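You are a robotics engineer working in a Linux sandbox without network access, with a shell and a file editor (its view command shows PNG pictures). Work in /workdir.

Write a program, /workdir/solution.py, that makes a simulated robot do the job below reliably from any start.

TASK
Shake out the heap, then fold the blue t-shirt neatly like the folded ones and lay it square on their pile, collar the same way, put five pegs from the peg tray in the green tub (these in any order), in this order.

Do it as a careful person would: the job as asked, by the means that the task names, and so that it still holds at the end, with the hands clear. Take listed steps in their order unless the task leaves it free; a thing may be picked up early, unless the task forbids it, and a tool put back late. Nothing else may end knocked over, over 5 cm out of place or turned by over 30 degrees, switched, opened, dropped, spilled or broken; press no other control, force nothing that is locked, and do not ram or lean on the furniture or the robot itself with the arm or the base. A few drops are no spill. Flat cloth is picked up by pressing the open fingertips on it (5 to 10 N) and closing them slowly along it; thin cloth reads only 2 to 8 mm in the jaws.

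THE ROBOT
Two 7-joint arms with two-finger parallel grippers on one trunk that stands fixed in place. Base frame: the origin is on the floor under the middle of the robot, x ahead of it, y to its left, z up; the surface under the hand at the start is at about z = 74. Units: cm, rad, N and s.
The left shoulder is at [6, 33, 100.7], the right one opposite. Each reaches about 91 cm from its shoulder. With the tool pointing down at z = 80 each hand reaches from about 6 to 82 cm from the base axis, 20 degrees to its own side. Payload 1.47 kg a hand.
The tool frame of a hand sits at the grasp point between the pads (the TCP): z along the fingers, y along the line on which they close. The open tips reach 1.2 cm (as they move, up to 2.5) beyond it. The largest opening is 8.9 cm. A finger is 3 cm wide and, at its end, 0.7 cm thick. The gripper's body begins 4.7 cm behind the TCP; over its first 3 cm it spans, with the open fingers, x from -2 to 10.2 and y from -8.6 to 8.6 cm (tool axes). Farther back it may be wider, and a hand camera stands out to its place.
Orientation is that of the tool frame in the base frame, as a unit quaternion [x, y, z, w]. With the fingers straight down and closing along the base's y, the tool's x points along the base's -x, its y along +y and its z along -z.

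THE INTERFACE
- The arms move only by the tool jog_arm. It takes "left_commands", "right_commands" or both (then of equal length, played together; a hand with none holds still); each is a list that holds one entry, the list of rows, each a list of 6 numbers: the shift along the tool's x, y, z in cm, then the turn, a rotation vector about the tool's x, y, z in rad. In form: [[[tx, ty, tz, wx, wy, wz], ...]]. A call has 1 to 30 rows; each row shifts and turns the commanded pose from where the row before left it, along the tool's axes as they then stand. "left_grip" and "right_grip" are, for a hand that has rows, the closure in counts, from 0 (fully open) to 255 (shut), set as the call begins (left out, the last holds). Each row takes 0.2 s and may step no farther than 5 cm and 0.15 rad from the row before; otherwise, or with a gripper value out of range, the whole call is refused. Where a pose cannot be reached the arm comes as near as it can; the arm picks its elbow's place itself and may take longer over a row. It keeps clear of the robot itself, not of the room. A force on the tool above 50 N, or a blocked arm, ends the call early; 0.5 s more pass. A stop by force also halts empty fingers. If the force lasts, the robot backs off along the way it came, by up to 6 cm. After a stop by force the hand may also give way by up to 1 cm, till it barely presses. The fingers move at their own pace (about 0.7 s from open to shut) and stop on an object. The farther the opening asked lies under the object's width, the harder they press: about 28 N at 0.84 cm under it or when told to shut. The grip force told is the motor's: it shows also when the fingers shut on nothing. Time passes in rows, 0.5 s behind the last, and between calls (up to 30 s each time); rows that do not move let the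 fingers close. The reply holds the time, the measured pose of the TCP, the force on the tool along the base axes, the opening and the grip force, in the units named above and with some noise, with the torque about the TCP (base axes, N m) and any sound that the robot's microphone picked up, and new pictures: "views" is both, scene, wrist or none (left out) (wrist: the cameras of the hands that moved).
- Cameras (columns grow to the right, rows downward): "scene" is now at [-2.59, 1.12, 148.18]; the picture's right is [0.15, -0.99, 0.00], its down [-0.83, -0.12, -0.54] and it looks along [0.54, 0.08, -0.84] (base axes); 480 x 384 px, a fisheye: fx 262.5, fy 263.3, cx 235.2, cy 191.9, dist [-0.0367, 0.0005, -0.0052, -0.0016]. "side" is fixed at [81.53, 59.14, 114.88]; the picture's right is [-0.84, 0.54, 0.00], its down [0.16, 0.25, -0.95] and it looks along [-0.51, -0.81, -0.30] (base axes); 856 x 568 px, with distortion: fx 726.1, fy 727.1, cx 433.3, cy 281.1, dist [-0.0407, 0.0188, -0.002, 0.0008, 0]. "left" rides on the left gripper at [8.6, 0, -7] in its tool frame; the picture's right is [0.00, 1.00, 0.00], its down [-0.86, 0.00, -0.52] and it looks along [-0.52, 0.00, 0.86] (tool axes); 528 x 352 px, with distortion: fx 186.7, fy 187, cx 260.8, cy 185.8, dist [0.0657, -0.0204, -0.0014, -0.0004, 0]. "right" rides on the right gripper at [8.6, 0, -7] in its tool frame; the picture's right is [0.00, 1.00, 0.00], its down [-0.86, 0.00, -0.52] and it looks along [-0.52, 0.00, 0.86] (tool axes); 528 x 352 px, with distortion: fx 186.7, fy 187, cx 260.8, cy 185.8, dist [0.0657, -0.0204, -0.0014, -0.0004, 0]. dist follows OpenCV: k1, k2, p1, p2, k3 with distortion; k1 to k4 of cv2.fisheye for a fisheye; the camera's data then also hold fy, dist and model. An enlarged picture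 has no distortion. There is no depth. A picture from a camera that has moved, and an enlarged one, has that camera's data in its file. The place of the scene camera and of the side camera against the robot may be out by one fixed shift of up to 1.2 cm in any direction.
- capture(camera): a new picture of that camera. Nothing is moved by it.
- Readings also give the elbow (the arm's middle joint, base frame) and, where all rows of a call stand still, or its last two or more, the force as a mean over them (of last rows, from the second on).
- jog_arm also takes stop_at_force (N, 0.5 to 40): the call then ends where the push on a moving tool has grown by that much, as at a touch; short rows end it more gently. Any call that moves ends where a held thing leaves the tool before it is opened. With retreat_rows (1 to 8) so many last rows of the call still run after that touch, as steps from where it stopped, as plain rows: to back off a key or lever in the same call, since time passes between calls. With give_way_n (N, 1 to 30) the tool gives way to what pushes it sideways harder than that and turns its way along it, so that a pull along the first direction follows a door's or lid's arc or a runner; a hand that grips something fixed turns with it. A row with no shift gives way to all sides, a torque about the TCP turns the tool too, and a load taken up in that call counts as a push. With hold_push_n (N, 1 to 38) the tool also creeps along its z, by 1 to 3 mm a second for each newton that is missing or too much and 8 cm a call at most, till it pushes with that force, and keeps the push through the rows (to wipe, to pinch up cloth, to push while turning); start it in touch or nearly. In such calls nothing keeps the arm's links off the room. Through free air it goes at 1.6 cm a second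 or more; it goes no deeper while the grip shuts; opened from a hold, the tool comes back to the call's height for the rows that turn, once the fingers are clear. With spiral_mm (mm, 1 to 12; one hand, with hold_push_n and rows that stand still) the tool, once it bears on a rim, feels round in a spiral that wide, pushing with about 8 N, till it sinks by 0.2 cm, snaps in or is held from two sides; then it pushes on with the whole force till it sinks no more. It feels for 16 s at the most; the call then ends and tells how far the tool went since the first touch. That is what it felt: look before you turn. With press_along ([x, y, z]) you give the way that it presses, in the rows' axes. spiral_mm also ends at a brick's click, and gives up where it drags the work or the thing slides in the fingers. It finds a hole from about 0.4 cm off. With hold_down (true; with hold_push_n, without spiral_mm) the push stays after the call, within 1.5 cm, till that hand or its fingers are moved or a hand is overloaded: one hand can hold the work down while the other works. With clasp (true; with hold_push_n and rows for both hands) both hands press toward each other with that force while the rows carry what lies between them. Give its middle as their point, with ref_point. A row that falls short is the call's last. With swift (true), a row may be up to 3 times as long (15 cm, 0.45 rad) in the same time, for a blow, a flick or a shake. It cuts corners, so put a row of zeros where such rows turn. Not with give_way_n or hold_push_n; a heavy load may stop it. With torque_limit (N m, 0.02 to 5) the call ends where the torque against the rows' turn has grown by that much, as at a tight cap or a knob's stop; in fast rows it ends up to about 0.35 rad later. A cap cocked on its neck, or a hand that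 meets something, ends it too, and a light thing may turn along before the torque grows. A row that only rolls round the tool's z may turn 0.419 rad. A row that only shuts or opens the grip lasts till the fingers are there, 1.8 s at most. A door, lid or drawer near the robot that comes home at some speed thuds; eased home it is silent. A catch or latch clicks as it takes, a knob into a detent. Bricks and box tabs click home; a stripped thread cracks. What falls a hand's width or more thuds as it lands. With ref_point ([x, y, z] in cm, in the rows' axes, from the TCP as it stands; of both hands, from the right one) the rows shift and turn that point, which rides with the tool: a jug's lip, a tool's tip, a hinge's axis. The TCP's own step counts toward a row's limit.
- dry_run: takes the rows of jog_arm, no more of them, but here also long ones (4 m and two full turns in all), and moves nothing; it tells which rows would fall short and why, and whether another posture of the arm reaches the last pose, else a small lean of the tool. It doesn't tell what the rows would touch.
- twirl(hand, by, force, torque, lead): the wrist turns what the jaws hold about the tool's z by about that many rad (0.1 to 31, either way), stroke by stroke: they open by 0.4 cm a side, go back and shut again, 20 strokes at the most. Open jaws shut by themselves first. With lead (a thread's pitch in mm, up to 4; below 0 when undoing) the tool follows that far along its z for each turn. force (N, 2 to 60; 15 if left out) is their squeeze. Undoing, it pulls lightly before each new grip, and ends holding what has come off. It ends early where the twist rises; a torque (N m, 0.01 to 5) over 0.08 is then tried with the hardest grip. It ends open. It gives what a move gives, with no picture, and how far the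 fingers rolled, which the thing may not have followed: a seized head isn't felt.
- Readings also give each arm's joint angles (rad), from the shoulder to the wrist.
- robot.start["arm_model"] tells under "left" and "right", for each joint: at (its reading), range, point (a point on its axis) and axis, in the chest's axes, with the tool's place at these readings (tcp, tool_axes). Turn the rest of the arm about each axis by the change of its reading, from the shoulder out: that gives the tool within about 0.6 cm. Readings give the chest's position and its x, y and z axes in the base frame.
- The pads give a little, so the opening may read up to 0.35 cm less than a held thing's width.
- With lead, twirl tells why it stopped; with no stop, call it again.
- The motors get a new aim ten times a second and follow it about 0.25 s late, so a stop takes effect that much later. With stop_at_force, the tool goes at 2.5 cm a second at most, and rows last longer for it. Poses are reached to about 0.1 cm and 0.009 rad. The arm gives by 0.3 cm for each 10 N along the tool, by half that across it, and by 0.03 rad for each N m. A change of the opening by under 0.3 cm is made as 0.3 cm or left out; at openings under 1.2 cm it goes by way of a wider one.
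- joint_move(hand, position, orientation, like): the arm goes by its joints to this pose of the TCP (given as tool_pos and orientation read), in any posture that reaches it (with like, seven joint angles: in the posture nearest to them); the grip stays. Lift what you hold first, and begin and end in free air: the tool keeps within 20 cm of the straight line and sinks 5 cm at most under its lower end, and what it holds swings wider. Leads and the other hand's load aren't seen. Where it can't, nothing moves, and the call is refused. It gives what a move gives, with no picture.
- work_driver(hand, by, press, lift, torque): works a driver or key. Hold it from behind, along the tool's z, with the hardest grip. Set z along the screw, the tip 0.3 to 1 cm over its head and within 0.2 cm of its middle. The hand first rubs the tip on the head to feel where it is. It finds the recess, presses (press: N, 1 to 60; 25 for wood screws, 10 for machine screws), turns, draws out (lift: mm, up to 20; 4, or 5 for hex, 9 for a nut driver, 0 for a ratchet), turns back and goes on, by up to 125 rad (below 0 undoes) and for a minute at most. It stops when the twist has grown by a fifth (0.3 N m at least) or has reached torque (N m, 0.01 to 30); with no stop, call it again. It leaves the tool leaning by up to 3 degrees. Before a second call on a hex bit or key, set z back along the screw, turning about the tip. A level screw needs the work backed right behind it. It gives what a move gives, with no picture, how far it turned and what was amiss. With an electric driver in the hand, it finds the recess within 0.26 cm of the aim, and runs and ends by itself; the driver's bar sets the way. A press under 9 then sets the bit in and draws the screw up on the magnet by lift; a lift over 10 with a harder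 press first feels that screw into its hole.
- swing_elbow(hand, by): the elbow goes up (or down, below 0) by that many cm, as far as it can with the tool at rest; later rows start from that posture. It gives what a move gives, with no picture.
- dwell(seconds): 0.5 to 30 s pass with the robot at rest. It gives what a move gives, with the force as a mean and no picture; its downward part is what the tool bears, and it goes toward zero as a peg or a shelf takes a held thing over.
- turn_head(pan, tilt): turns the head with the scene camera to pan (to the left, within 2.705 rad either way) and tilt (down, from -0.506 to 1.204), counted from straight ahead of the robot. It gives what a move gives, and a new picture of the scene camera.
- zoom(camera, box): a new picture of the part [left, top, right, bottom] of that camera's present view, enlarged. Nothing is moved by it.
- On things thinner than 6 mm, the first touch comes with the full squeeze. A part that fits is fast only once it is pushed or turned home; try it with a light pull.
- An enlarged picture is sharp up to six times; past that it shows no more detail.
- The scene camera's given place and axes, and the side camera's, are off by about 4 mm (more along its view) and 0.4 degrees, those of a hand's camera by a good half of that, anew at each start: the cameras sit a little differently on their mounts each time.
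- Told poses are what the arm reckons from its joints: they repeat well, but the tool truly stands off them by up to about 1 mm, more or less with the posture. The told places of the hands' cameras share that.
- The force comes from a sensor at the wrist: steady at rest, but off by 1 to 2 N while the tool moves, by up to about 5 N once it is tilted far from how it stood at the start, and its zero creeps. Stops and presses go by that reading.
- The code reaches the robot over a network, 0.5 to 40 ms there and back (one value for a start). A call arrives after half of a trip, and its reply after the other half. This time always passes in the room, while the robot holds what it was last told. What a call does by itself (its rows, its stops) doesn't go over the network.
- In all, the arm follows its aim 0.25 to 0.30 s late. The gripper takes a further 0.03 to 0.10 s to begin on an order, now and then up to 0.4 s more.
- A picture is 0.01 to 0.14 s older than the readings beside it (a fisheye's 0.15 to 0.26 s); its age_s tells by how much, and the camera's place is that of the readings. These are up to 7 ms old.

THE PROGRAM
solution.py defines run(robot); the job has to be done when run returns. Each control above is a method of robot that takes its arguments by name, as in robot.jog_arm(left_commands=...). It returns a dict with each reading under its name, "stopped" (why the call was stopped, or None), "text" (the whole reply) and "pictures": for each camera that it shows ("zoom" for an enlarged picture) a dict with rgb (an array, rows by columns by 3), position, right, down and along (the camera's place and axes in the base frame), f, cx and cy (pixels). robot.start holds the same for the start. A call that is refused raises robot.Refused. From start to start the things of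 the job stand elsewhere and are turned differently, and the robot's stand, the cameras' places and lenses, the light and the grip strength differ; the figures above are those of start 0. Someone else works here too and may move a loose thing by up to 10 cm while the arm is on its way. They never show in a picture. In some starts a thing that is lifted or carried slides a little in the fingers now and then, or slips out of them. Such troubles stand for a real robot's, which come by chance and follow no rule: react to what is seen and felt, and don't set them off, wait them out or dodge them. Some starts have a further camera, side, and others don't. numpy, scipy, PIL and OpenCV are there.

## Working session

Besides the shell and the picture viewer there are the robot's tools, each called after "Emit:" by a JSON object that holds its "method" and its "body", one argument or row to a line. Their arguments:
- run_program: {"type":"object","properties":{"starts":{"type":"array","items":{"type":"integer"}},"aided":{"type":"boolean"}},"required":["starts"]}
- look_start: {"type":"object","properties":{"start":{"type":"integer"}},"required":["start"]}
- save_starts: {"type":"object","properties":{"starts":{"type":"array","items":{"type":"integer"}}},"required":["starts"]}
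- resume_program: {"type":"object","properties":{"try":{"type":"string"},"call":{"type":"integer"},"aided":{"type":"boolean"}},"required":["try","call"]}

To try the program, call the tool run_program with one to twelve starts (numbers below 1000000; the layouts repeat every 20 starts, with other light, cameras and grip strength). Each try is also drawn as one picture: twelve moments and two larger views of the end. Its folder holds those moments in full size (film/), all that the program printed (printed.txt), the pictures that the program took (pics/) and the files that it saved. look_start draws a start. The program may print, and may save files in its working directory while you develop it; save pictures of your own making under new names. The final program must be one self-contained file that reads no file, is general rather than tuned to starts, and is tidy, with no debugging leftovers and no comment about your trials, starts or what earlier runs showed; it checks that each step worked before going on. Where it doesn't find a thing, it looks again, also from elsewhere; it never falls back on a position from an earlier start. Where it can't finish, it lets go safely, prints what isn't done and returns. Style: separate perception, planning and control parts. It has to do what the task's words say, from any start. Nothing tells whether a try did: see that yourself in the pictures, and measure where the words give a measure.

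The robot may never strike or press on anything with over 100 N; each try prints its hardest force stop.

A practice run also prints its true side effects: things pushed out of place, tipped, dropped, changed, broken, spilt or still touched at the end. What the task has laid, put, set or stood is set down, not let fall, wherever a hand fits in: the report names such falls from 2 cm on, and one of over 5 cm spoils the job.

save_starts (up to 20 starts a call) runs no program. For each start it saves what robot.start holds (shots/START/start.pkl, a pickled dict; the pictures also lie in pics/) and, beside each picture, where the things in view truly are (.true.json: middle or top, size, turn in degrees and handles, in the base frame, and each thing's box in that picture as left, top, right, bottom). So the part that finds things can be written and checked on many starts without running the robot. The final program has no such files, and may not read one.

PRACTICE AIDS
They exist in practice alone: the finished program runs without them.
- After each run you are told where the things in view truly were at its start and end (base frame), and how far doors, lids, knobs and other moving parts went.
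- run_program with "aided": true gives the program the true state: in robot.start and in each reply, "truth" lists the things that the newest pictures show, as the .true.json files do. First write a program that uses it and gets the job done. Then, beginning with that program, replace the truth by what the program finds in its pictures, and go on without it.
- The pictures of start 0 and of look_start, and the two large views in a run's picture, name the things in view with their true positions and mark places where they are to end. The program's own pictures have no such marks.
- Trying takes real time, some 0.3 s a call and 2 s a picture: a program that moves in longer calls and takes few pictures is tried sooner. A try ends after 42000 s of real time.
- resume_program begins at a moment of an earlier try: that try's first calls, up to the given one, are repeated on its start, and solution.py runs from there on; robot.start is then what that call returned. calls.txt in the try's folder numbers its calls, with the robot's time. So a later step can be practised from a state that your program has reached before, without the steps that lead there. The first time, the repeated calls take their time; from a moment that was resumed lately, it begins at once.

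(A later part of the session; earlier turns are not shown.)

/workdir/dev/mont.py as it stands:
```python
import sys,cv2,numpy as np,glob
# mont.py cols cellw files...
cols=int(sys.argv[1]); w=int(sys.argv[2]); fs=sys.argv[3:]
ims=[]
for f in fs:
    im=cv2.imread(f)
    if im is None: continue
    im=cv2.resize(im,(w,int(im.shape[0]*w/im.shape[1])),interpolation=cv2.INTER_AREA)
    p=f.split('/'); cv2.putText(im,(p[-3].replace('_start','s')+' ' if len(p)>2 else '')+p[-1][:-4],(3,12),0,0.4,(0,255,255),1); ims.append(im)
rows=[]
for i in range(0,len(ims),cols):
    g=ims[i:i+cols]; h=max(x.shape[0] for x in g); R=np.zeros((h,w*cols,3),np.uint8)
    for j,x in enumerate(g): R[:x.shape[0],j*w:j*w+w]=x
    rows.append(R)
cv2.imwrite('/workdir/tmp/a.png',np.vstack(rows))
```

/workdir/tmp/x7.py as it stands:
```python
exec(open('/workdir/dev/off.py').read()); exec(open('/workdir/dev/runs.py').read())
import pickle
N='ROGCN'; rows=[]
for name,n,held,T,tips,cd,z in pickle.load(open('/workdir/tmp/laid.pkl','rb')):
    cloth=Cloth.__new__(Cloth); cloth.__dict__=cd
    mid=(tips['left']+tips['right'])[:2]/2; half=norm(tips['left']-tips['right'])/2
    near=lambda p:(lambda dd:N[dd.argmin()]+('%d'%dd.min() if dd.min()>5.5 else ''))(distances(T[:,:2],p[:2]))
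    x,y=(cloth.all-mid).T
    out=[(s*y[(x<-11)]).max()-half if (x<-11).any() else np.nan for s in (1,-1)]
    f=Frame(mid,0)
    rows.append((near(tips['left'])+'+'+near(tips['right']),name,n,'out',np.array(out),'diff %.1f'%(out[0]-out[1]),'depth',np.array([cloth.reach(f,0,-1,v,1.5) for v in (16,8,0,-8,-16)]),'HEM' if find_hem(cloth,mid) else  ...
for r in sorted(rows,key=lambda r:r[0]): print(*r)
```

View /workdir/tmp/a.png

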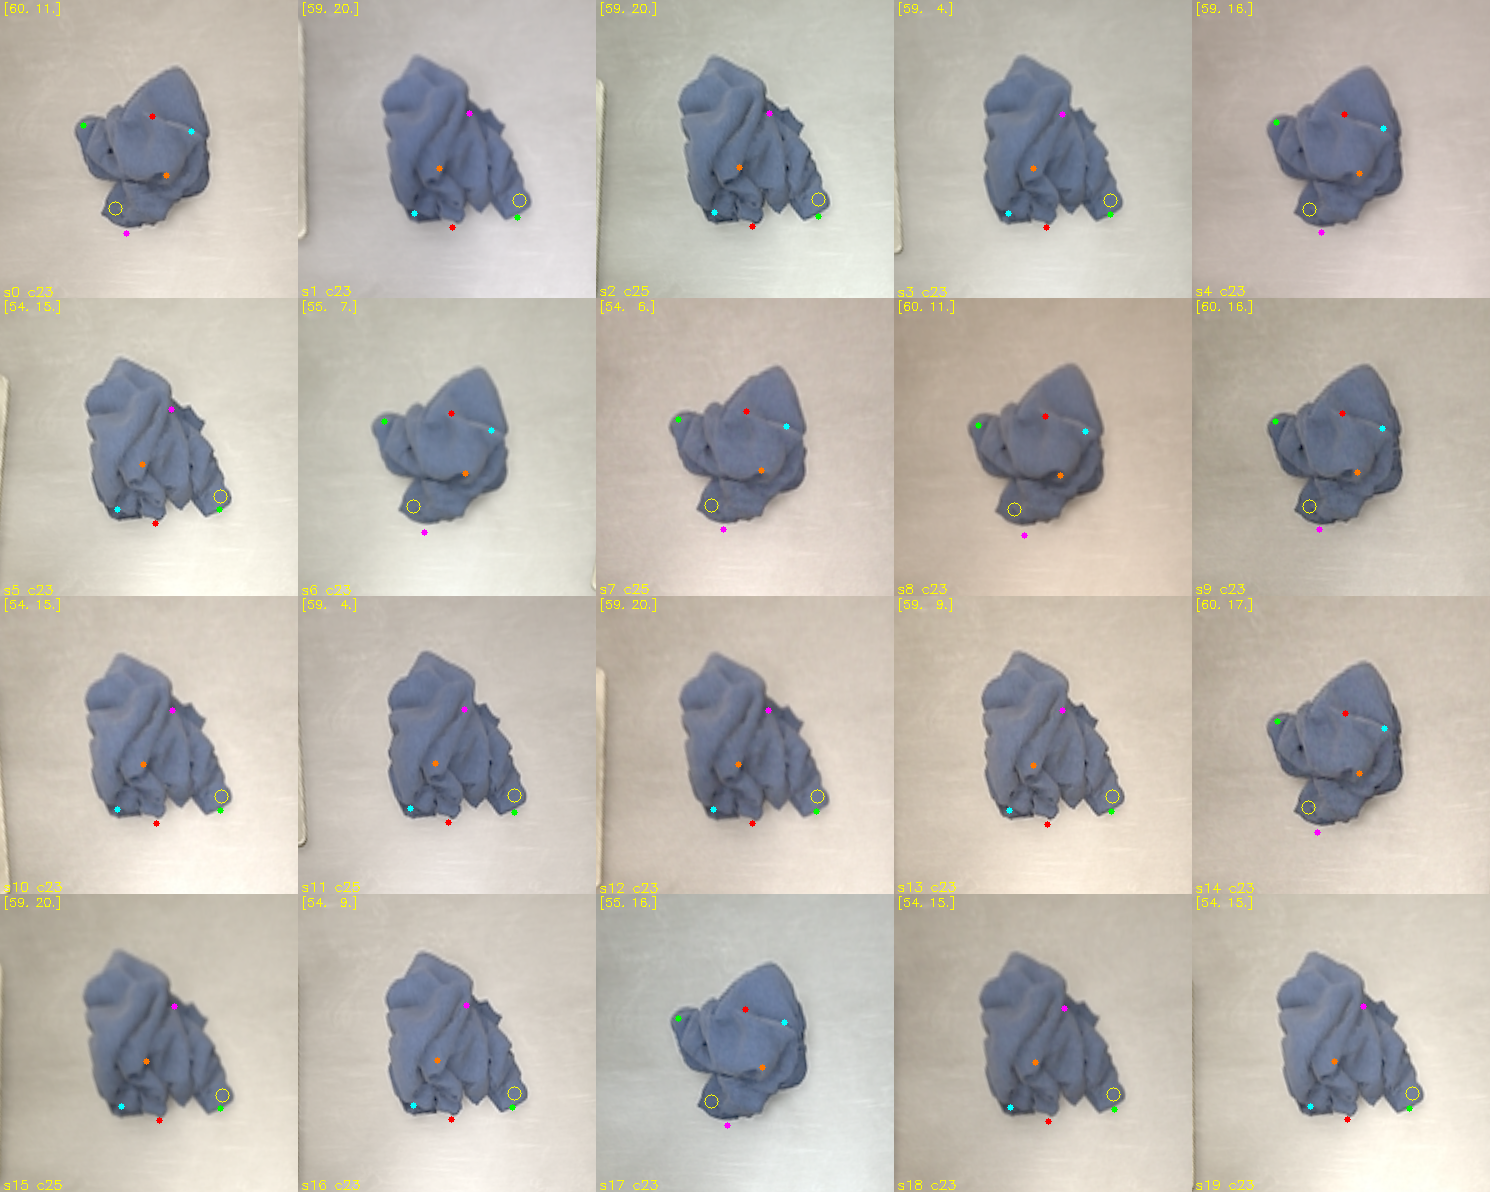

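View /workdir/tmp/b.png

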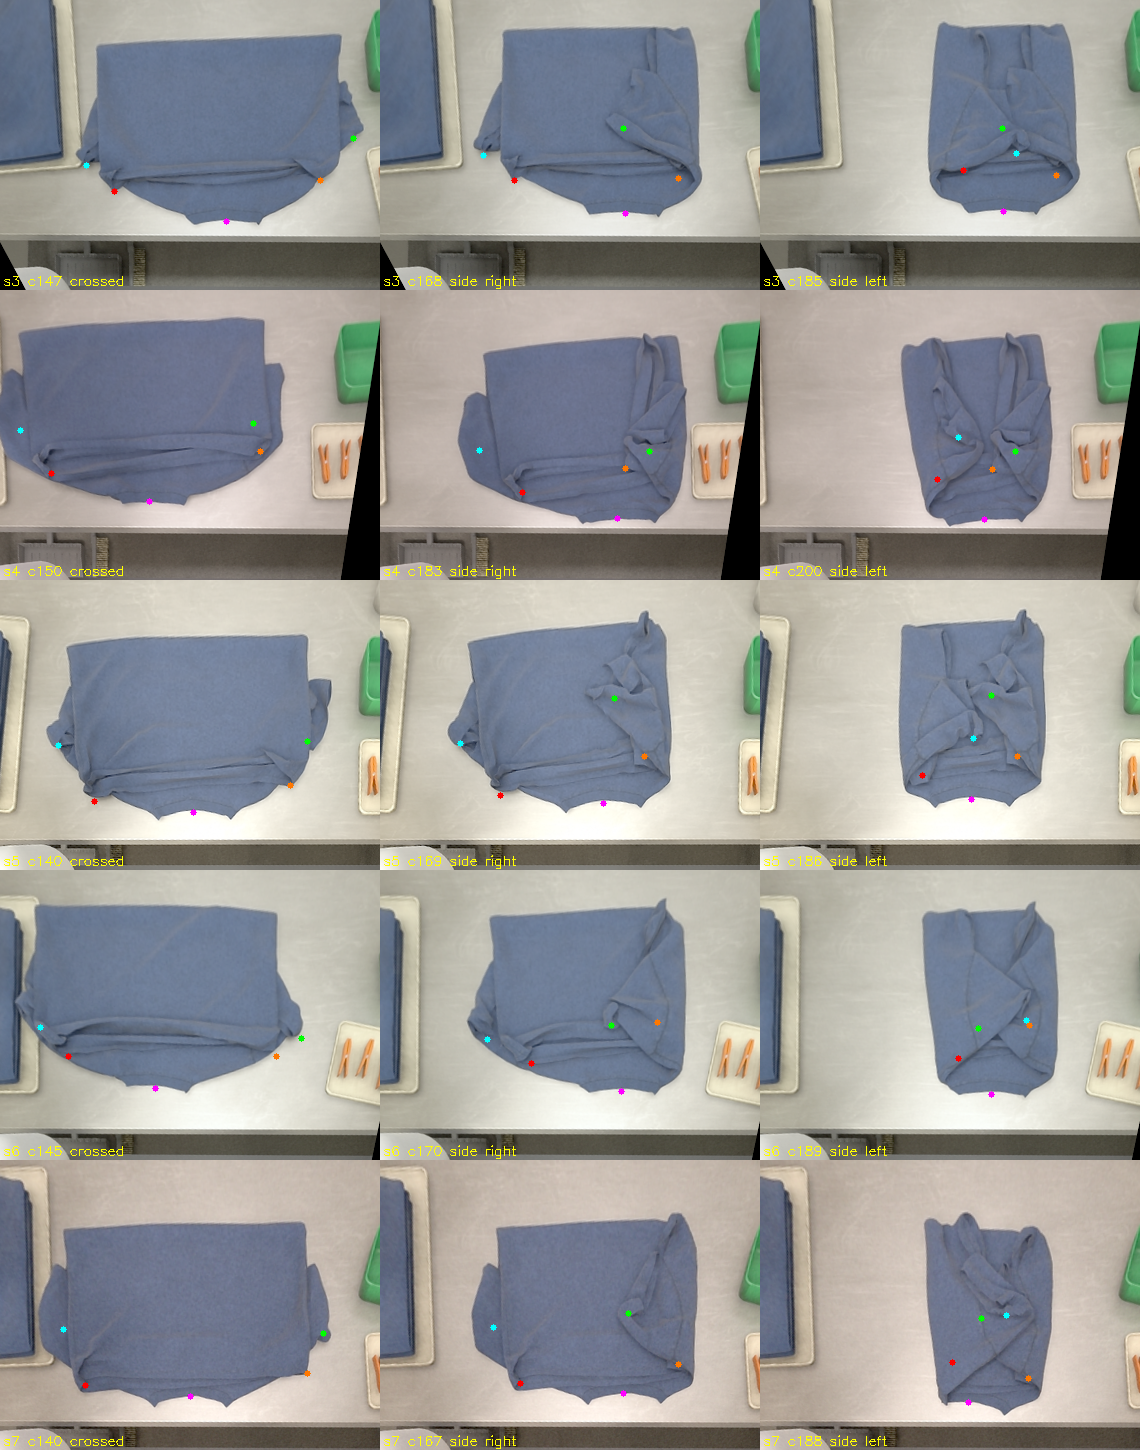

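```bash
cd /workdir && python3 tmp/x7.py | cut -c1-150; sed -n 186,200p dev/src_v3/f_job.py
```

```text
C+G 029_start10 1 out [3.4 2.8] diff 0.6 depth [37.5 38.2 39.  39.5 39.7] HEM
C+G 029_start12 1 out [ 4.6 -0.5] diff 5.1 depth [38.5 39.8 40.3 40.5 39.9] HEM
C+G 029_start15 4 out [7.4 0.9] diff 6.6 depth [39.2 40.1 40.8 41.5 41.5] HEM
C+G 029_start17 2 out [3.4 1.7] diff 1.8 depth [35.3 36.5 36.8 36.8 36.5] HEM
C+G 029_start18 2 out [ 6.9 -0.6] diff 7.5 depth [40.8 41.3 41.5 41.3 40.6] HEM
C+G 029_start19 1 out [5.  2.7] diff 2.3 depth [38.1 38.7 39.3 39.5 39.5] HEM
C+G /029_start8 1 out [4.7 1.6] diff 3.1 depth [39.4 39.9 40.1 40.4 40.4] HEM
C+G 030_start10 1 out [2.1 3.2] diff -1.1 depth [35.4 35.7 35.2 34.9 34.5] HEM
C+G 030_start14 1 out [5.1 0.7] diff 4.5 depth [39.3 39.6 40.  40.  39.3] HEM
C+G 030_start16 3 out [4.8 1.6] diff 3.1 depth [36.8 37.3 37.5 37.5 37.3] HEM
C+G 030_start17 1 out [5.1 2. ] diff 3.0 depth [39.9 40.4 40.4 40.4 40.4] HEM
C+G 030_start18 1 out [5.1 2.3] diff 2.8 depth [36.8 37.3 37.7 38.  38.3] HEM
C+G 030_start19 5 out [4.7 0.6] diff 4.0 depth [38.6 39.  39.  39.  38.5] HEM
C+G /030_start9 2 out [-1.2  5.5] diff -6.8 depth [37.  37.3 37.8 35.9 35. ] HEM
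C+G /033_start3 2 out [-4.4 11.3] diff -15.7 depth [22.5 39.2 39.5 39.1 38.2] HEM
C+G /033_start8 2 out [-6.6 11.5] diff -18.1 depth [10.6 30.6 31.5 31.  29. ] 
C+G5 029_start15 1 out [5.4 3.7] diff 1.7 depth [39.7 41.3 42.3 42.5 42.3] HEM
C+R /033_start3 1 out [ 9.2 -3.6] diff 12.8 depth [43.5 43.4 45.  39.9 32.1] 
C+R /033_start8 1 out [ 7.4 12.6] diff -5.2 depth [43.7 44.6 44.4 42.8 32.5] 
G+C 029_start11 1 out [0.2 6. ] diff -5.8 depth [38.8 39.  39.  38.6 38.2] HEM
G+C 029_start13 3 out [5.8 1.6] diff 4.2 depth [36.  36.6 37.  37.4 37.4] HEM
G+C /029_start9 3 out [5.5 0.8] diff 4.8 depth [35.3 36.2 37.2 37.8 38. ] HEM
G+C 030_start12 3 out [4.8 1.4] diff 3.4 depth [35.4 35.8 35.8 36.1 36.2] HEM
G+C 030_start15 3 out [4.4 2.7] diff 1.8 depth [34.9 35.7 36.3 36.4 36.8] HEM
G+C /033_start1 1 out [ 5.  -3.5] diff 8.5 depth [42.3 43.  43.3 43.1 42.6] HEM
G+C 033_start13 1 out [2.3 4.4] diff -2.1 depth [39.1 39.8 39.5 39.3 39. ] HEM
G+C /033_start2 1 out [ 7.1 -1.8] diff 8.9 depth [38.  39.3 40.4 41.2 41.2] HEM
G+C /033_start4 1 out [1.1 4.1] diff -3.0 depth [41.7 42.7 42.9 42.9 42.4] HEM
G+C /033_start5 1 out [1.5 4.3] diff -2.8 depth [41.3 41.5 41.3 41.3 41. ] HEM
G+C /033_start6 1 out [2.4 4.5] diff -2.1 depth [40.6 41.  40.8 40.6 40.8] HEM
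G+C /033_start7 1 out [3.6 1.7] diff 2.0 depth [49.  48.2 47.8 46.9 46. ] HEM
G+R 029_start11 0 out [ 8.7 -0.8] diff 9.6 depth [26.4 28.2 29.5 29.7 25.7] 
G+R 029_start16 4 out [6.  3.7] diff 2.3 depth [23.3 29.3 30.7 31.9 32.4] 
G+R /033_start1 0 out [ 8.4 -5.9] diff 14.4 depth [25.2 29.  30.6 17.8 11.5] 
G+R 033_start13 0 out [ 8.9 -2.7] diff 11.7 depth [27.3 29.1 31.3 32.  22.8] 
G+R /033_start2 0 out [10.2 -5.7] diff 15.9 depth [27.7 31.3 34.  26.8 11.3] 
G+R /033_start4 0 out [ 3.7 -0.2] diff 3.9 depth [23.7 28.3 31.3 31.8 15.4] 
G+R /033_start5 0 out [10.3  3.6] diff 6.7 depth [30.  33.5 34.7 35.5 18.9] 
G+R /033_start6 0 out [6.3 2. ] diff 4.3 depth [26.8 28.  30.1 32.3 32.2] 
G+R /033_start7 0 out [ 5.9 -3.8] diff 9.6 depth [25.6 30.5 33.5 25.6 15.4] 
N+O 030_start11 1 out [11.   8.2] diff 2.8 depth [17.6 21.9 26.9 30.9 33.3] 
N+O 030_start11 3 out [-12.7   6.6] diff -19.3 depth [ 8.6 11.  18.5 25.8 30.3] 
N+R 030_start11 0 out [12.1  6.6] diff 5.5 depth [15.6 18.5 21.2 24.1 27.2] 
N+R 030_start11 2 out [-2.5  6.5] diff -9.0 depth [14.2 12.3 18.9 26.5 30.2] 
N+R 030_start11 4 out [-14.8   3.8] diff -18.7 depth [ 5.3 10.9  5.3 17.7 19.7] 
N+R /033_start0 0 out [9.3 5.1] diff 4.2 depth [19.5 25.  23.6 27.  28.9] 
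N+R 033_start11 0 out [11.3 -3.6] diff 15.0 depth [17.7 21.  16.8 14.4 12.2] 
N+R 033_start11 1 out [11.5 -0.3] diff 11.8 depth [16.4 21.5 20.7 16.7 13.8] 
N+R 033_start14 0 out [ 9.2 -0. ] diff 9.3 depth [19.9 23.4 21.3 19.3 20.1] 
N+R /033_start8 0 out [8.2 2.6] diff 5.6 depth [17.4 16.8 13.1 16.8 20.2] 
N11+R /033_start3 0 out [  8.1 -14.6] diff 22.7 depth [21.2 23.4 25.1 10.9  9.6] 
O+C 029_start13 2 out [-3.2 10.7] diff -13.9 depth [27.9 28.5 29.3 29.5 29. ] 
O+C 029_start14 3 out [1.2 5.6] diff -4.4 depth [26.2 27.1 27.7 29.3 24.6] 
O+C 029_start16 3 out [1.2 5.8] diff -4.6 depth [26.8 27.2 26.7 24.9 23.5] 
O+C /029_start9 2 out [-2.9 10.2] diff -13.1 depth [28.  28.  28.8 29.1 29.6] 
O+C /029_start9 5 out [1.8 9.2] diff -7.4 depth [34.7 35.5 34.6 32.9 29.9] 
O+C 030_start12 2 out [-2.7  6.6] diff -9.3 depth [28.1 28.8 28.5 27.9 26.9] 
O+C 030_start15 2 out [-6.   6.9] diff -12.9 depth [24.8 26.6 27.8 27.2 26. ] 
O+G 029_start14 2 out [8.8 6.3] diff 2.5 depth [31.2 31.1 30.2 38.  41.3] 
O+G 029_start18 1 out [12.2  8.4] diff 3.8 depth [36.  49.2 48.1 46.7 41.6] 
O+G8 030_start12 1 out [ 7.1 12.8] diff -5.7 depth [26.3 26.7 26.2 27.7 34.4] 
O+N 029_start13 1 out [ 6.1 10.3] diff -4.2 depth [26.3 25.6 24.3 21.6 25.1] 
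O+N 029_start16 2 out [ 8.4 10.5] diff -2.1 depth [29.6 26.8 23.3 20.1 21. ] 
O+N /029_start9 1 out [ 6.7 12.7] diff -6.0 depth [26.3 26.1 24.9 22.3 26.6] 
O+N 030_start13 3 out [  6.2 -25.4] diff 31.6 depth [31.8 24.1  5.8  2.7  2.7] 
O+N 030_start15 1 out [ 6.9 12. ] diff -5.1 depth [24.5 24.  23.  19.9 24.9] 
O+N 030_start19 2 out [ 8.6 11.1] diff -2.5 depth [34.8 32.5 29.  25.5 20.7] 
O+N /030_start8 1 out [3.3 9.9] diff -6.7 depth [25.8 23.5 19.7 17.  17.3] 
O+N 033_start14 2 out [-3.8  9.6] diff -13.3 depth [24.2 23.7 20.5 21.  20.2] 
O+R /029_start9 4 out [8.2 5.2] diff 3.0 depth [49.  49.9 47.7 48.5 46. ] 
O+R /033_start1 2 out [6.2 1.9] diff 4.3 depth [48.8 46.7 48.6 46.3 45.6] 
O+R 033_start14 1 out [ 4.1 -4.1] diff 8.1 depth [46.  44.5 42.8 34.8  nan] 
O8+N /030_start8 3 out [ 5.2 -9.5] diff 14.6 depth [26.7 24.7 16.9 11.3  9.7] 
R+C 030_start13 5 out [-16.6   6.8] diff -23.4 depth [-0.5  8.4 18.2 27.7 35.3] 
R+C 030_start16 1 out [ 0.4 10.8] diff -10.4 depth [33.  38.  41.9 47.6 43.4] 
R+G 029_start10 0 out [-0.4 10.4] diff -10.8 depth [17.9 30.6 31.3 30.5 27.7] 
R+G 029_start14 0 out [-2.   9.1] diff -11.1 depth [15.4 19.9 18.8 14.8 11.7] 
R+G 029_start15 0 out [0.5 9.9] diff -9.4 depth [20.6 24.  28.3 27.5 24.2] 
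R+G 029_start15 3 out [3.2 8.7] diff -5.5 depth [28.1 34.7 34.8 32.9 29.4] 
R+G 029_start17 1 out [-0.1  9. ] diff -9.1 depth [29.5 30.5 30.7 30.  29.5] 
R+G 029_start19 0 out [ 0.1 11.5] diff -11.4 depth [18.6 30.7 31.3 30.3 27.9] 
R+G /029_start8 0 out [2.4 8.8] diff -6.4 depth [16.9 34.5 33.8 31.8 28.2] 
R+G 030_start10 0 out [-0.7  7.8] diff -8.5 depth [29.1 30.4 30.4 28.9 27.6] 
R+G 030_start13 1 out [-7.6  9.2] diff -16.8 depth [10.5 13.7 15.5 16.6 16.9] 
R+G 030_start13 2 out [-7.3  1.1] diff -8.4 depth [10.4 14.3 16.2 17.5 17.4] 
R+G 030_start14 0 out [7.1 9.5] diff -2.4 depth [38.1 37.2 35.8 33.6 31.1] 
R+G 030_start16 0 out [-4.5  2.4] diff -6.8 depth [11.3 17.6 20.1 22.  17.3] 
R+G 030_start16 2 out [-2.4  9.9] diff -12.2 depth [27.5 27.9 28.1 27.6 27.5] 
R+G 030_start17 0 out [4.7 6.8] diff -2.1 depth [35.3 35.3 34.  32.  29.4] 
R+G 030_start18 0 out [-1.4  9. ] diff -10.4 depth [14.1 29.8 30.1 28.8 26.1] 
R+G 030_start19 4 out [0.3 6.6] diff -6.3 depth [20.3 28.3 27.1 26.  24.1] 
R+G /030_start9 1 out [-2.7  8.3] diff -11.0 depth [16.5 35.3 33.7 32.5 30.6] 
R+G5 029_start12 0 out [0.1 9.3] diff -9.2 depth [15.7 21.2 25.2 24.  20.6] 
R+G7 029_start16 0 out [ 1.7 10.2] diff -8.4 depth [21.3 22.8 25.7 25.6 24. ] 
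R+G9 030_start12 0 out [0.9 8.4] diff -7.5 depth [21.2 21.8 23.1 21.  17.2] 
R+G9 030_start19 0 out [-1.3  7.5] diff -8.8 depth [21.3 24.6 27.5 26.3 23.1] 
R+N 029_start13 0 out [ 6.6 10.2] diff -3.6 depth [25.1 23.2 20.9 18.2 18.9] 
R+N 029_start14 1 out [-2.8 -3.7] diff 0.9 depth [15.  19.4 20.8 19.2 13.5] 
R+N 029_start16 1 out [-5.7  2.4] diff -8.1 depth [12.1 19.8 18.9 16.7 18.5] 
R+N 029_start17 0 out [7.1 4.8] diff 2.3 depth [23.9 26.4 27.6 27.6 33. ] 
R+N /029_start9 0 out [ 3.  14.8] diff -11.8 depth [29.2 27.1 24.7 21.4 17.3] 
R+N 030_start13 0 out [-7.3 10.6] diff -17.9 depth [10.4 14.9 19.2 22.7 20.1] 
R+N 030_start13 4 out [2.7 1.7] diff 1.0 depth [16.6 22.3 21.5 21.2 16.9] 
R+N 030_start15 0 out [4.8 9.5] diff -4.7 depth [24.8 21.8 18.7 17.7 16.1] 
R+N 030_start19 1 out [-4.3 -0.7] diff -3.6 depth [11.2 17.  18.9 16.2 17.6] 
R+N 030_start19 3 out [ 6.9 14. ] diff -7.1 depth [26.9 26.5 26.1 24.5 25. ] 
R+N /030_start8 0 out [ 3.9 10.9] diff -7.0 depth [25.8 23.5 21.6 19.6 16. ] 
R+N /030_start9 0 out [2.1 4.1] diff -2.0 depth [15.7 18.2 18.  18.5 25.4] 
R+N6 029_start18 0 out [ 3.3 10.1] diff -6.9 depth [22.6 23.7 23.2 21.7 18.7] 
R+O 029_start15 2 out [5.3 6.6] diff -1.3 depth [51.3 55.7 57.3 55.5 51.9] 
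R6+N /030_start8 2 out [5.1 2.6] diff 2.5 depth [30.2 29.3 23.3 15.7 13.7] 
R6+N /030_start8 5 out [nan nan] diff nan depth [8.6 5.7 6.3 7.5 5.8] 
R9+N /030_start8 4 out [  4.3 -23.4] diff 27.7 depth [17.6 19.9  8.4  9.4  7.5] 
        """Lifts the shirt by its hem, pulls that straight and shakes it. Gives half the distance between the hands."""
        arms, foot = self.arms, Frame((self.room.edge, lane.origin[1]), 0)
        now = wrap(bearing(arms.tip("left") - arms.tip("right")) - QUARTER)
        half, centre = min(arms.span() / 2 - 1, 20.5), (arms.tip("left") + arms.tip("right"))[:2] / 2
        arms.move({hand: arms.shifted(hand, z=7) for hand in SIDE},
                  abreast(Frame((centre + foot.at(22, 0)) / 2, now / 2), 0, half, TABLE + 26, QUARTER),
                  abreast(foot, 22, half, TABLE + 45, QUARTER), abreast(foot, 20, half, HANG, QUARTER))
        arms.tighten(3.6, 1.6, widest=50)
        half = arms.span() / 2 - 0.25
        arms.move(abreast(foot, 20, half, HANG, QUARTER))
        arms.shake(vec(9, 0, 7), 2)
        arms.note('hem hang')  #DEV
        return half

    def lay_out(self, lane, half):
```

```bash
cd /workdir && for k in 3 4 5 6 7; do echo == $k; grep -E "VARIANT|STACK|packet <|\] (packet hang|above|turning|put|released)" -A1 runs/033_start$k/log.txt | grep -v "^--" | cut -c1-210 | head -18; done
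```

```text
== 3
   packet <[50.  -2.7] -0.6 [36.9 28.4]> collar [31.6 -2.8] gap 0.97
   pile <[57.3 47.4] 5.2 [34.7 27.3]> tray <[57.2 47.6] 4.0 [36.7 33.6]>
   packet <[50.  -2.7] -0.6 [36.9 28.5]> collar [31.6 -2.8] gap 0.98
   VARIANT deep 1 release 1 inner 1
   pinch [['left', array([ 41.9, -16. ]), 3.89, 0.0, 0.07], ['right', array([ 65.3, -14.4]), 3.89, 0.0, 0.07]]
[221 435.5s 8414] packet hang L [ 41.1  14.1 120.6] 0.77 [ 0.3 -0.1 -1.2] R [ 54.   -5.6 120.5] 0.72 [-0.4  0.3 -0.8] j1j3 [0.1 0.4] [0.5 0.1]
      hem [[42.2, 16.0, 81.8], [39.5, 16.3, 118.4]] slv [[48.2, 12.1, 109.0], [46.3, 6.7, 75.7]] neck [35.4, 18.1, 103.8] open 0.07 top 123.2
[225 441.1s 8541] above L [ 51.1  41.6 124.3] 0.77 [-0.1 -0.6 -1. ] R [ 51.3  18.1 124.1] 0.72 [ 0.1  0.8 -0.8] j1j3 [-0.2  0. ] [0.7 0.1]
      hem [[51.9, 42.5, 85.3], [50.9, 44.3, 122.1]] slv [[55.9, 35.9, 112.7], [42.9, 28.1, 78.5]] neck [48.3, 48.1, 107.4] open 0.09 top 127.2
[228 446.5s 8659] turning L [ 30.4  41.6 103.3] 0.77 [-0.1 -0.1 -0.7] R [ 30.1  18.1 103.4] 0.67 [ 0.4  0.  -0.4] j1j3 [-0.3 -0. ] [1.  0.2]
      hem [[47.6, 42.5, 79.0], [30.1, 44.3, 101.0]] slv [[34.9, 36.4, 91.3], [42.8, 28.1, 78.5]] neck [28.9, 48.9, 86.6] open 0.2 top 105.9
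[231 452.5s 8799] put L [54.9 41.5 81.4] 0.77 [-0.4  0.  -0.3] R [54.9 18.2 81.4] 0.67 [-0.2 -0.1  0.3] j1j3 [-0.2  0. ] [0.8 0.1]
      hem [[47.6, 42.4, 78.7], [55.0, 44.3, 79.0]] slv [[46.3, 36.9, 80.0], [42.8, 28.1, 78.5]] neck [38.5, 48.5, 78.6] open 0.25 top 84.1
   STACK far,left,right / left,near,right [ 0.1 -0.  -1. ] [-0.2  2.2 -0.9]
[242 466.5s 8869] released L [ 45.2  21.6 105.3] 8.03 [ 0.1 -0.1 -0.2] R [ 41.9 -32.  102. ] 4.48 [ 0.2 -0.1 -0.1] j1j3 [0.1 0.2] [0. 0.]
      hem [[47.6, 42.4, 78.7], [55.0, 44.3, 79.1]] slv [[46.2, 36.9, 80.0], [42.8, 28.1, 78.5]] neck [38.4, 48.6, 78.6] open 0.27 top 83.2
[251 490.0s 9205] above L [ 51.1  41.7 124.3] 0.72 [-0.1 -0.5 -0.8] R [ 51.1  18.3 124.3] 0.56 [ 0.1  0.9 -1.2] j1j3 [-0.1 -0.1] [0.6 0.3]
      hem [[54.2, 41.0, 84.7], [50.9, 44.4, 121.5]] slv [[53.6, 37.1, 111.4], [43.1, 28.7, 78.5]] neck [48.6, 48.1, 107.3] open 0.09 top 127.0
== 4
   packet <[45.7  1.7] 6.0 [36.3 27.6]> collar [27.6  0.7] gap 1.03
   pile <[48.8 62.4] 3.4 [34.5 27.3]> tray <[48.8 62.6] 2.3 [36.5 33.8]>
   packet <[45.7  1.7] 6.1 [36.3 27.7]> collar [27.6  0.7] gap 0.98
   VARIANT deep 1 release 1 inner 1
   pinch [['left', array([ 39.3, -10.4]), 4.32, 0.0, 0.07], ['right', array([62. , -8.6]), 4.32, 0.0, 0.07]]
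[237 484.4s 8711] packet hang L [ 42.2  18.3 120.7] 0.61 [ 0.3 -1.  -0.8] R [ 54.3  -0.9 120.5] 0.67 [-0.1 -0.2 -0.3] j1j3 [0.2 0.2] [0.5 0.1]
      hem [[47.3, 21.4, 86.4], [44.4, 20.5, 111.9]] slv [[52.4, 15.7, 109.5], [44.3, 12.4, 74.8]] neck [38.0, 26.3, 106.5] open 0.08 top 123.3
[241 490.3s 8825] above L [ 51.6  47.1 124.4] 0.61 [ 0.3 -1.6 -0.5] R [ 51.2  24.3 124.3] 0.67 [-0.2  0.5 -0.5] j1j3 [-0.1 -0.2] [0.8 0.1]
      hem [[57.2, 46.5, 90.0], [54.5, 47.2, 115.5]] slv [[57.9, 38.7, 113.2], [45.2, 39.6, 79.2]] neck [52.1, 55.6, 110.0] open 0.09 top 127.1
[244 495.9s 8938] turning L [ 30.4  47.4 102.9] 0.61 [ 0.5 -0.9 -0.5] R [ 29.9  24.7 103. ] 0.67 [-0.2 -0.2  0.2] j1j3 [-0.2 -0.2] [1.1 0.2]
      hem [[44.0, 46.3, 82.7], [33.5, 48.1, 94.1]] slv [[37.1, 40.3, 91.1], [45.3, 39.5, 79.1]] neck [29.3, 56.4, 88.8] open 0.19 top 105.6
[247 500.9s 9045] put L [54.7 47.1 81.6] 0.61 [-0.3 -0.7  0.5] R [54.2 24.2 81.6] 0.67 [-0.9 -0.3  0.6] j1j3 [-0.1 -0.2] [0.8 0.1]
      hem [[46.2, 46.5, 80.1], [48.8, 47.0, 79.4]] slv [[47.5, 41.8, 79.7], [45.3, 39.5, 79.0]] neck [41.6, 57.2, 78.6] open 0.24 top 84.3
   STACK far,left,right / left,near,right [ 0.4 -0.5 -0.1] [-0.5  1.1 -0.1]
[258 515.6s 9098] released L [ 44.9  29.1 105.3] 8.0 [ 0.2 -0.7  0.1] R [ 42. -32. 102.] 4.48 [ 0.  -0.4 -0.1] j1j3 [0. 0.] [0. 0.]
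      hem [[46.1, 46.5, 80.2], [48.7, 47.0, 79.4]] slv [[47.4, 41.8, 79.7], [45.3, 39.5, 79.0]] neck [41.6, 57.2, 78.6] open 0.26 top 83.4
[267 545.5s 9590] above L [ 51.8  47.2 124.4] 0.67 [ 0.2 -1.2 -0.9] R [ 51.4  24.3 124.3] 0.64 [-0.3  0.6 -0.3] j1j3 [-0.2 -0.1] [0.6 0.4]
      hem [[53.4, 46.1, 88.8], [53.6, 47.0, 115.5]] slv [[55.9, 41.9, 112.1], [45.5, 40.4, 79.2]] neck [53.0, 55.7, 109.9] open 0.08 top 127.6
== 5
   packet <[47.2  3.5] 0.3 [36.2 28.4]> collar [29.1  3.6] gap 2.19
   pile <[47.1 58.6] -4.1 [34.5 27.3]> tray <[47.2 58.8] -5.3 [36.5 33.5]>
   packet <[47.2  3.5] 0.3 [36.2 28.5]> collar [29.1  3.5] gap 2.13
   VARIANT deep 0 release 1 inner 0
   pinch [['left', array([37.7, -9.6]), -0.04, 0.0, 0.07], ['right', array([62.3, -9.6]), -0.04, 0.0, 0.07]]
[222 446.2s 8338] packet hang L [ 41.1  20.7 120.6] 0.37 [-0.8  0.6 -0.1] R [ 54.3  -0.  120.4] 0.47 [-0.3  0.4 -1.1] j1j3 [0.2 0.1] [0.5 0.1]
      hem [[50.1, 9.9, 74.8], [55.5, 7.4, 93.9]] slv [[46.4, 16.0, 109.2], [45.3, 14.6, 75.2]] neck [37.8, 25.7, 106.1] open 0.08 top 123.1
[226 451.2s 8440] above L [ 49.6  48.7 124.3] 0.37 [-0.8  0.2 -0.1] R [ 49.5  24.2 124.2] 0.47 [ 0.3  0.1 -1.3] j1j3 [-0.1 -0.3] [0.8 0.1]
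      hem [[52.2, 24.5, 78.6], [54.8, 32.5, 98.7]] slv [[51.0, 40.7, 113.6], [43.7, 36.9, 78.5]] neck [49.8, 54.4, 109.6] open 0.09 top 127.5
[229 455.7s 8538] turning L [ 29.6  48.9 104.4] 0.37 [-0.7  0.4 -0.1] R [ 29.7  24.2 104.4] 0.47 [ 0.2 -0.1 -0.2] j1j3 [-0.2 -0.3] [1.1 0.2]
      hem [[53.7, 26.7, 78.6], [39.3, 31.4, 81.3]] slv [[31.0, 42.0, 92.9], [43.7, 36.9, 78.5]] neck [29.4, 55.2, 90.2] open 0.21 top 107.3
[232 461.3s 8666] put L [55.2 48.7 81.4] 0.37 [-1.   0.5  0.2] R [55.3 24.1 81.4] 0.47 [-0.8  0.  -0.4] j1j3 [-0.1 -0.3] [0.8 0.1]
      hem [[53.7, 26.8, 78.5], [40.6, 30.7, 80.7]] slv [[49.1, 42.3, 81.2], [43.7, 36.9, 78.5]] neck [42.3, 55.5, 78.7] open 0.27 top 84.7
   STACK far,left,right / left,near,right [ 0.3 -0.1  0.5] [-0.1  4.1  0.4]
[243 476.3s 8730] released L [ 44.5  28.3 105.3] 8.0 [-0.8  0.5  0.2] R [ 42.  -32.1 102. ] 4.5 [ 0.2 -0.6  0.2] j1j3 [0.  0.1] [0. 0.]
      hem [[53.8, 26.8, 78.6], [40.4, 30.7, 80.8]] slv [[48.9, 42.3, 81.2], [43.7, 36.9, 78.5]] neck [42.3, 55.5, 78.7] open 0.28 top 84.8
[252 504.2s 9112] above L [ 49.5  48.7 124.4] 0.37 [-0.8  0.4 -0.3] R [ 49.5  24.1 124.3] 0.47 [ 0.2 -0.4 -0.7] j1j3 [-0.2 -0.2] [0.7 0.3]
      hem [[54.5, 26.9, 78.6], [53.5, 28.5, 95.7]] slv [[50.0, 41.2, 113.0], [44.1, 38.4, 78.6]] neck [49.8, 54.8, 109.9] open 0.09 top 127.4
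== 6
   packet <[47.3 -0.7] 4.1 [36.2 25.2]> collar [29.2 -0.6] gap 0.74
   pile <[47.9 55.1] 0.0 [34.6 27.2]> tray <[47.9 55.2] 0.0 [36.6 33.7]>
   packet <[47.3 -0.7] 4.2 [36.3 25.2]> collar [29.2 -0.6] gap 0.71
   VARIANT deep 0 release 1 inner 1
   pinch [['left', array([ 40.5, -12.4]), 3.58, 0.0, 0.07], ['right', array([ 63.2, -11. ]), 3.58, 0.0, 0.07]]
[225 453.8s 8455] packet hang L [ 42.1  16.2 120.7] 0.55 [ 0.7  0.2 -1. ] R [ 54.1  -2.8 120.6] 0.17 [-0.4  0.  -0.6] j1j3 [0.2 0.2] [0.5 0.1]
      hem [[45.6, 22.3, 86.2], [45.3, 15.3, 115.3]] slv [[47.9, 18.6, 105.9], [43.9, 12.2, 74.5]] neck [37.1, 24.3, 105.3] open 0.08 top 122.2
[229 458.5s 8542] above L [ 49.5  42.4 124.3] 0.52 [ 0.6 -0.1 -1.4] R [ 49.4  19.7 124.2] 0.17 [-0.7 -0.1 -0.2] j1j3 [-0.1 -0.1] [0.8 0.2]
      hem [[55.4, 46.2, 89.3], [51.9, 39.9, 118.7]] slv [[55.5, 41.0, 109.4], [43.2, 30.3, 78.5]] neck [50.5, 50.5, 108.2] open 0.09 top 125.8
[232 462.9s 8619] turning L [ 29.5  42.4 104.4] 0.52 [ 0.3 -0.1 -0.8] R [ 29.4  19.5 104.5] 0.17 [-1.2 -0.3 -0.3] j1j3 [-0.2 -0.1] [1.  0.2]
      hem [[43.2, 48.2, 79.9], [32.0, 39.9, 98.9]] slv [[35.4, 41.3, 89.6], [43.1, 30.3, 78.5]] neck [28.3, 51.6, 88.8] open 0.18 top 106.0
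[235 469.0s 8739] put L [55.1 42.4 81.4] 0.55 [ 0.  -0.3 -0.1] R [55.2 19.5 81.3] 0.17 [-0.3 -0.7  0.2] j1j3 [-0.1 -0.1] [0.8 0.1]
      hem [[44.7, 48.5, 79.0], [49.5, 40.3, 79.9]] slv [[44.6, 41.0, 80.7], [43.2, 30.3, 78.5]] neck [40.5, 52.2, 78.6] open 0.24 top 84.2
   STACK far,left,right / left,near,right [ 1.5 -0.1 -0.9] [-0.1 -0.4 -0.9]
[246 483.2s 8795] released L [ 44.5  24.  105.2] 8.03 [ 0.3  0.  -0.4] R [ 42.  -31.9 102. ] 4.52 [-0.4 -0.5 -0.3] j1j3 [0.1 0.1] [0. 0.]
      hem [[44.5, 48.5, 79.1], [49.4, 40.3, 79.9]] slv [[44.4, 40.9, 80.7], [43.2, 30.3, 78.5]] neck [40.4, 52.3, 78.6] open 0.25 top 83.9
== 7
   packet <[42.8 -0.2] 1.6 [35.4 24. ]> collar None gap 2.6
   pile <[50.9 53.1] 2.6 [34.5 27.1]> tray <[50.9 53.2] 2.0 [36.5 33.5]>
   packet <[42.8 -0.2] 1.7 [35.3 23.9]> collar None gap 2.58
   VARIANT deep 0 release 1 inner 0
   pinch [['left', array([ 33.9, -10.3]), -0.48, 0.0, 0.07], ['right', array([ 57.7, -10.5]), -0.48, 0.0, 0.07]]
[242 481.9s 8312] packet hang L [ 41.3  19.4 120.5] 0.35 [ 0.3  0.1 -0.1] R [ 54.1  -0.9 120.5] 0.24 [ 1.1 -0.8 -0.8] j1j3 [0.2 0.1] [0.5 0.1]
      hem [[54.0, 8.6, 74.6], [59.9, -1.4, 88.7]] slv [[47.4, 14.3, 106.0], [36.6, 9.7, 74.1]] neck [37.4, 26.3, 104.4] open 0.13 top 122.8
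[246 486.5s 8401] above L [ 49.5  41.8 124.4] 0.35 [-0.2 -0.3  0. ] R [ 49.4  18.  124.3] 0.24 [ 1.7 -0.6 -0.8] j1j3 [-0.  -0.2] [0.7 0.2]
      hem [[50.5, 9.8, 74.2], [55.2, 15.1, 93.1]] slv [[51.7, 33.3, 110.6], [40.9, 31.9, 78.5]] neck [50.6, 49.0, 108.1] open 0.12 top 127.2
[249 491.2s 8501] turning L [ 29.3  41.8 104.4] 0.35 [ 0.2  0.1 -0.4] R [ 29.4  18.2 104.3] 0.24 [ 0.6 -0.4 -0.1] j1j3 [-0.1 -0.2] [0.9 0.3]
      hem [[51.2, 7.8, 74.2], [42.9, 14.4, 81.5]] slv [[32.2, 34.6, 89.8], [40.9, 31.9, 78.5]] neck [30.6, 49.3, 88.2] open 0.26 top 106.8
[252 496.9s 8623] put L [54.8 42.  81.6] 0.35 [-0.3  0.   0.4] R [54.7 18.1 81.5] 0.24 [-0.1 -0.5  0.1] j1j3 [ 0.  -0.2] [0.8 0.1]
      hem [[51.3, 7.7, 74.2], [44.2, 14.9, 79.9]] slv [[41.9, 35.8, 80.1], [40.9, 31.9, 78.5]] neck [40.1, 49.3, 79.4] open 0.26 top 87.1
   STACK far,left,right / left,near,right [ 0.6 -0.  -1. ] [-0.3  4.3 -1. ]
[263 511.8s 8679] released L [ 44.2  22.2 105.3] 8.07 [0.1 0.2 0.5] R [ 42. -32. 102.] 4.51 [ 0.1 -0.2  0. ] j1j3 [0.1 0.1] [0. 0.]
      hem [[51.3, 7.7, 74.2], [44.0, 14.8, 80.1]] slv [[41.8, 35.8, 80.0], [40.9, 31.9, 78.5]] neck [40.0, 49.4, 79.3] open 0.28 top 86.8
[272 536.4s 8956] above L [ 49.4  41.8 124.3] 0.35 [-0.2  0.  -0.2] R [ 49.5  18.1 124.3] 0.16 [ 1.5 -0.9 -0.4] j1j3 [-0.1 -0.1] [0.6 0.3]
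      hem [[47.9, 20.7, 112.1], [45.0, 17.1, 97.4]] slv [[51.9, 42.6, 108.6], [42.9, 33.2, 78.5]] neck [50.6, 49.7, 108.4] open 0.13 top 126.1
```

```bash
cd /workdir && cat tmp/x2.py; python3 tmp/x2.py 033 "packet hang:1,above:1,turning:1,put:1" 400 3 4 6
```

```text
import sys,glob,re,subprocess,os
# usage: run "tag:offset[:nth],..." width starts...
run,specs,width=sys.argv[1:4]; fs=[]; specs=[s.split(':') for s in specs.split(',')]
for k in sys.argv[4:]:
    d=f'runs/{run}_start{k}'
    calls=[l.split() for l in open(d+'/calls.txt')]
    pc=[int(c[0]) for c in calls if len(c)>3 and c[3] in('capture','turn_head','zoom')]
    pics=[f for f in sorted(glob.glob(d+'/pics/*.png')) if not os.path.basename(f).startswith('000')]
    for s in specs:
        want=[int(m[1]) for m in re.finditer(r'\[(\d+) [\d.]+s \d+\] '+s[0]+' L',open(d+'/log.txt').read())]
        n=int(s[2]) if len(s)>2 else 0
        c=[f for c,f in zip(pc,pics) if want and n<len(want) and c-want[n]==int(s[1])]
        fs.append(c[0] if c else '/workdir/tmp/blank.png')
import cv2,numpy as np; cv2.imwrite('/workdir/tmp/blank.png',np.zeros((10,20,3),np.uint8))
subprocess.run(['python3','dev/mont.py',os.environ.get('COLS',str(len(specs))),width]+fs)
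```

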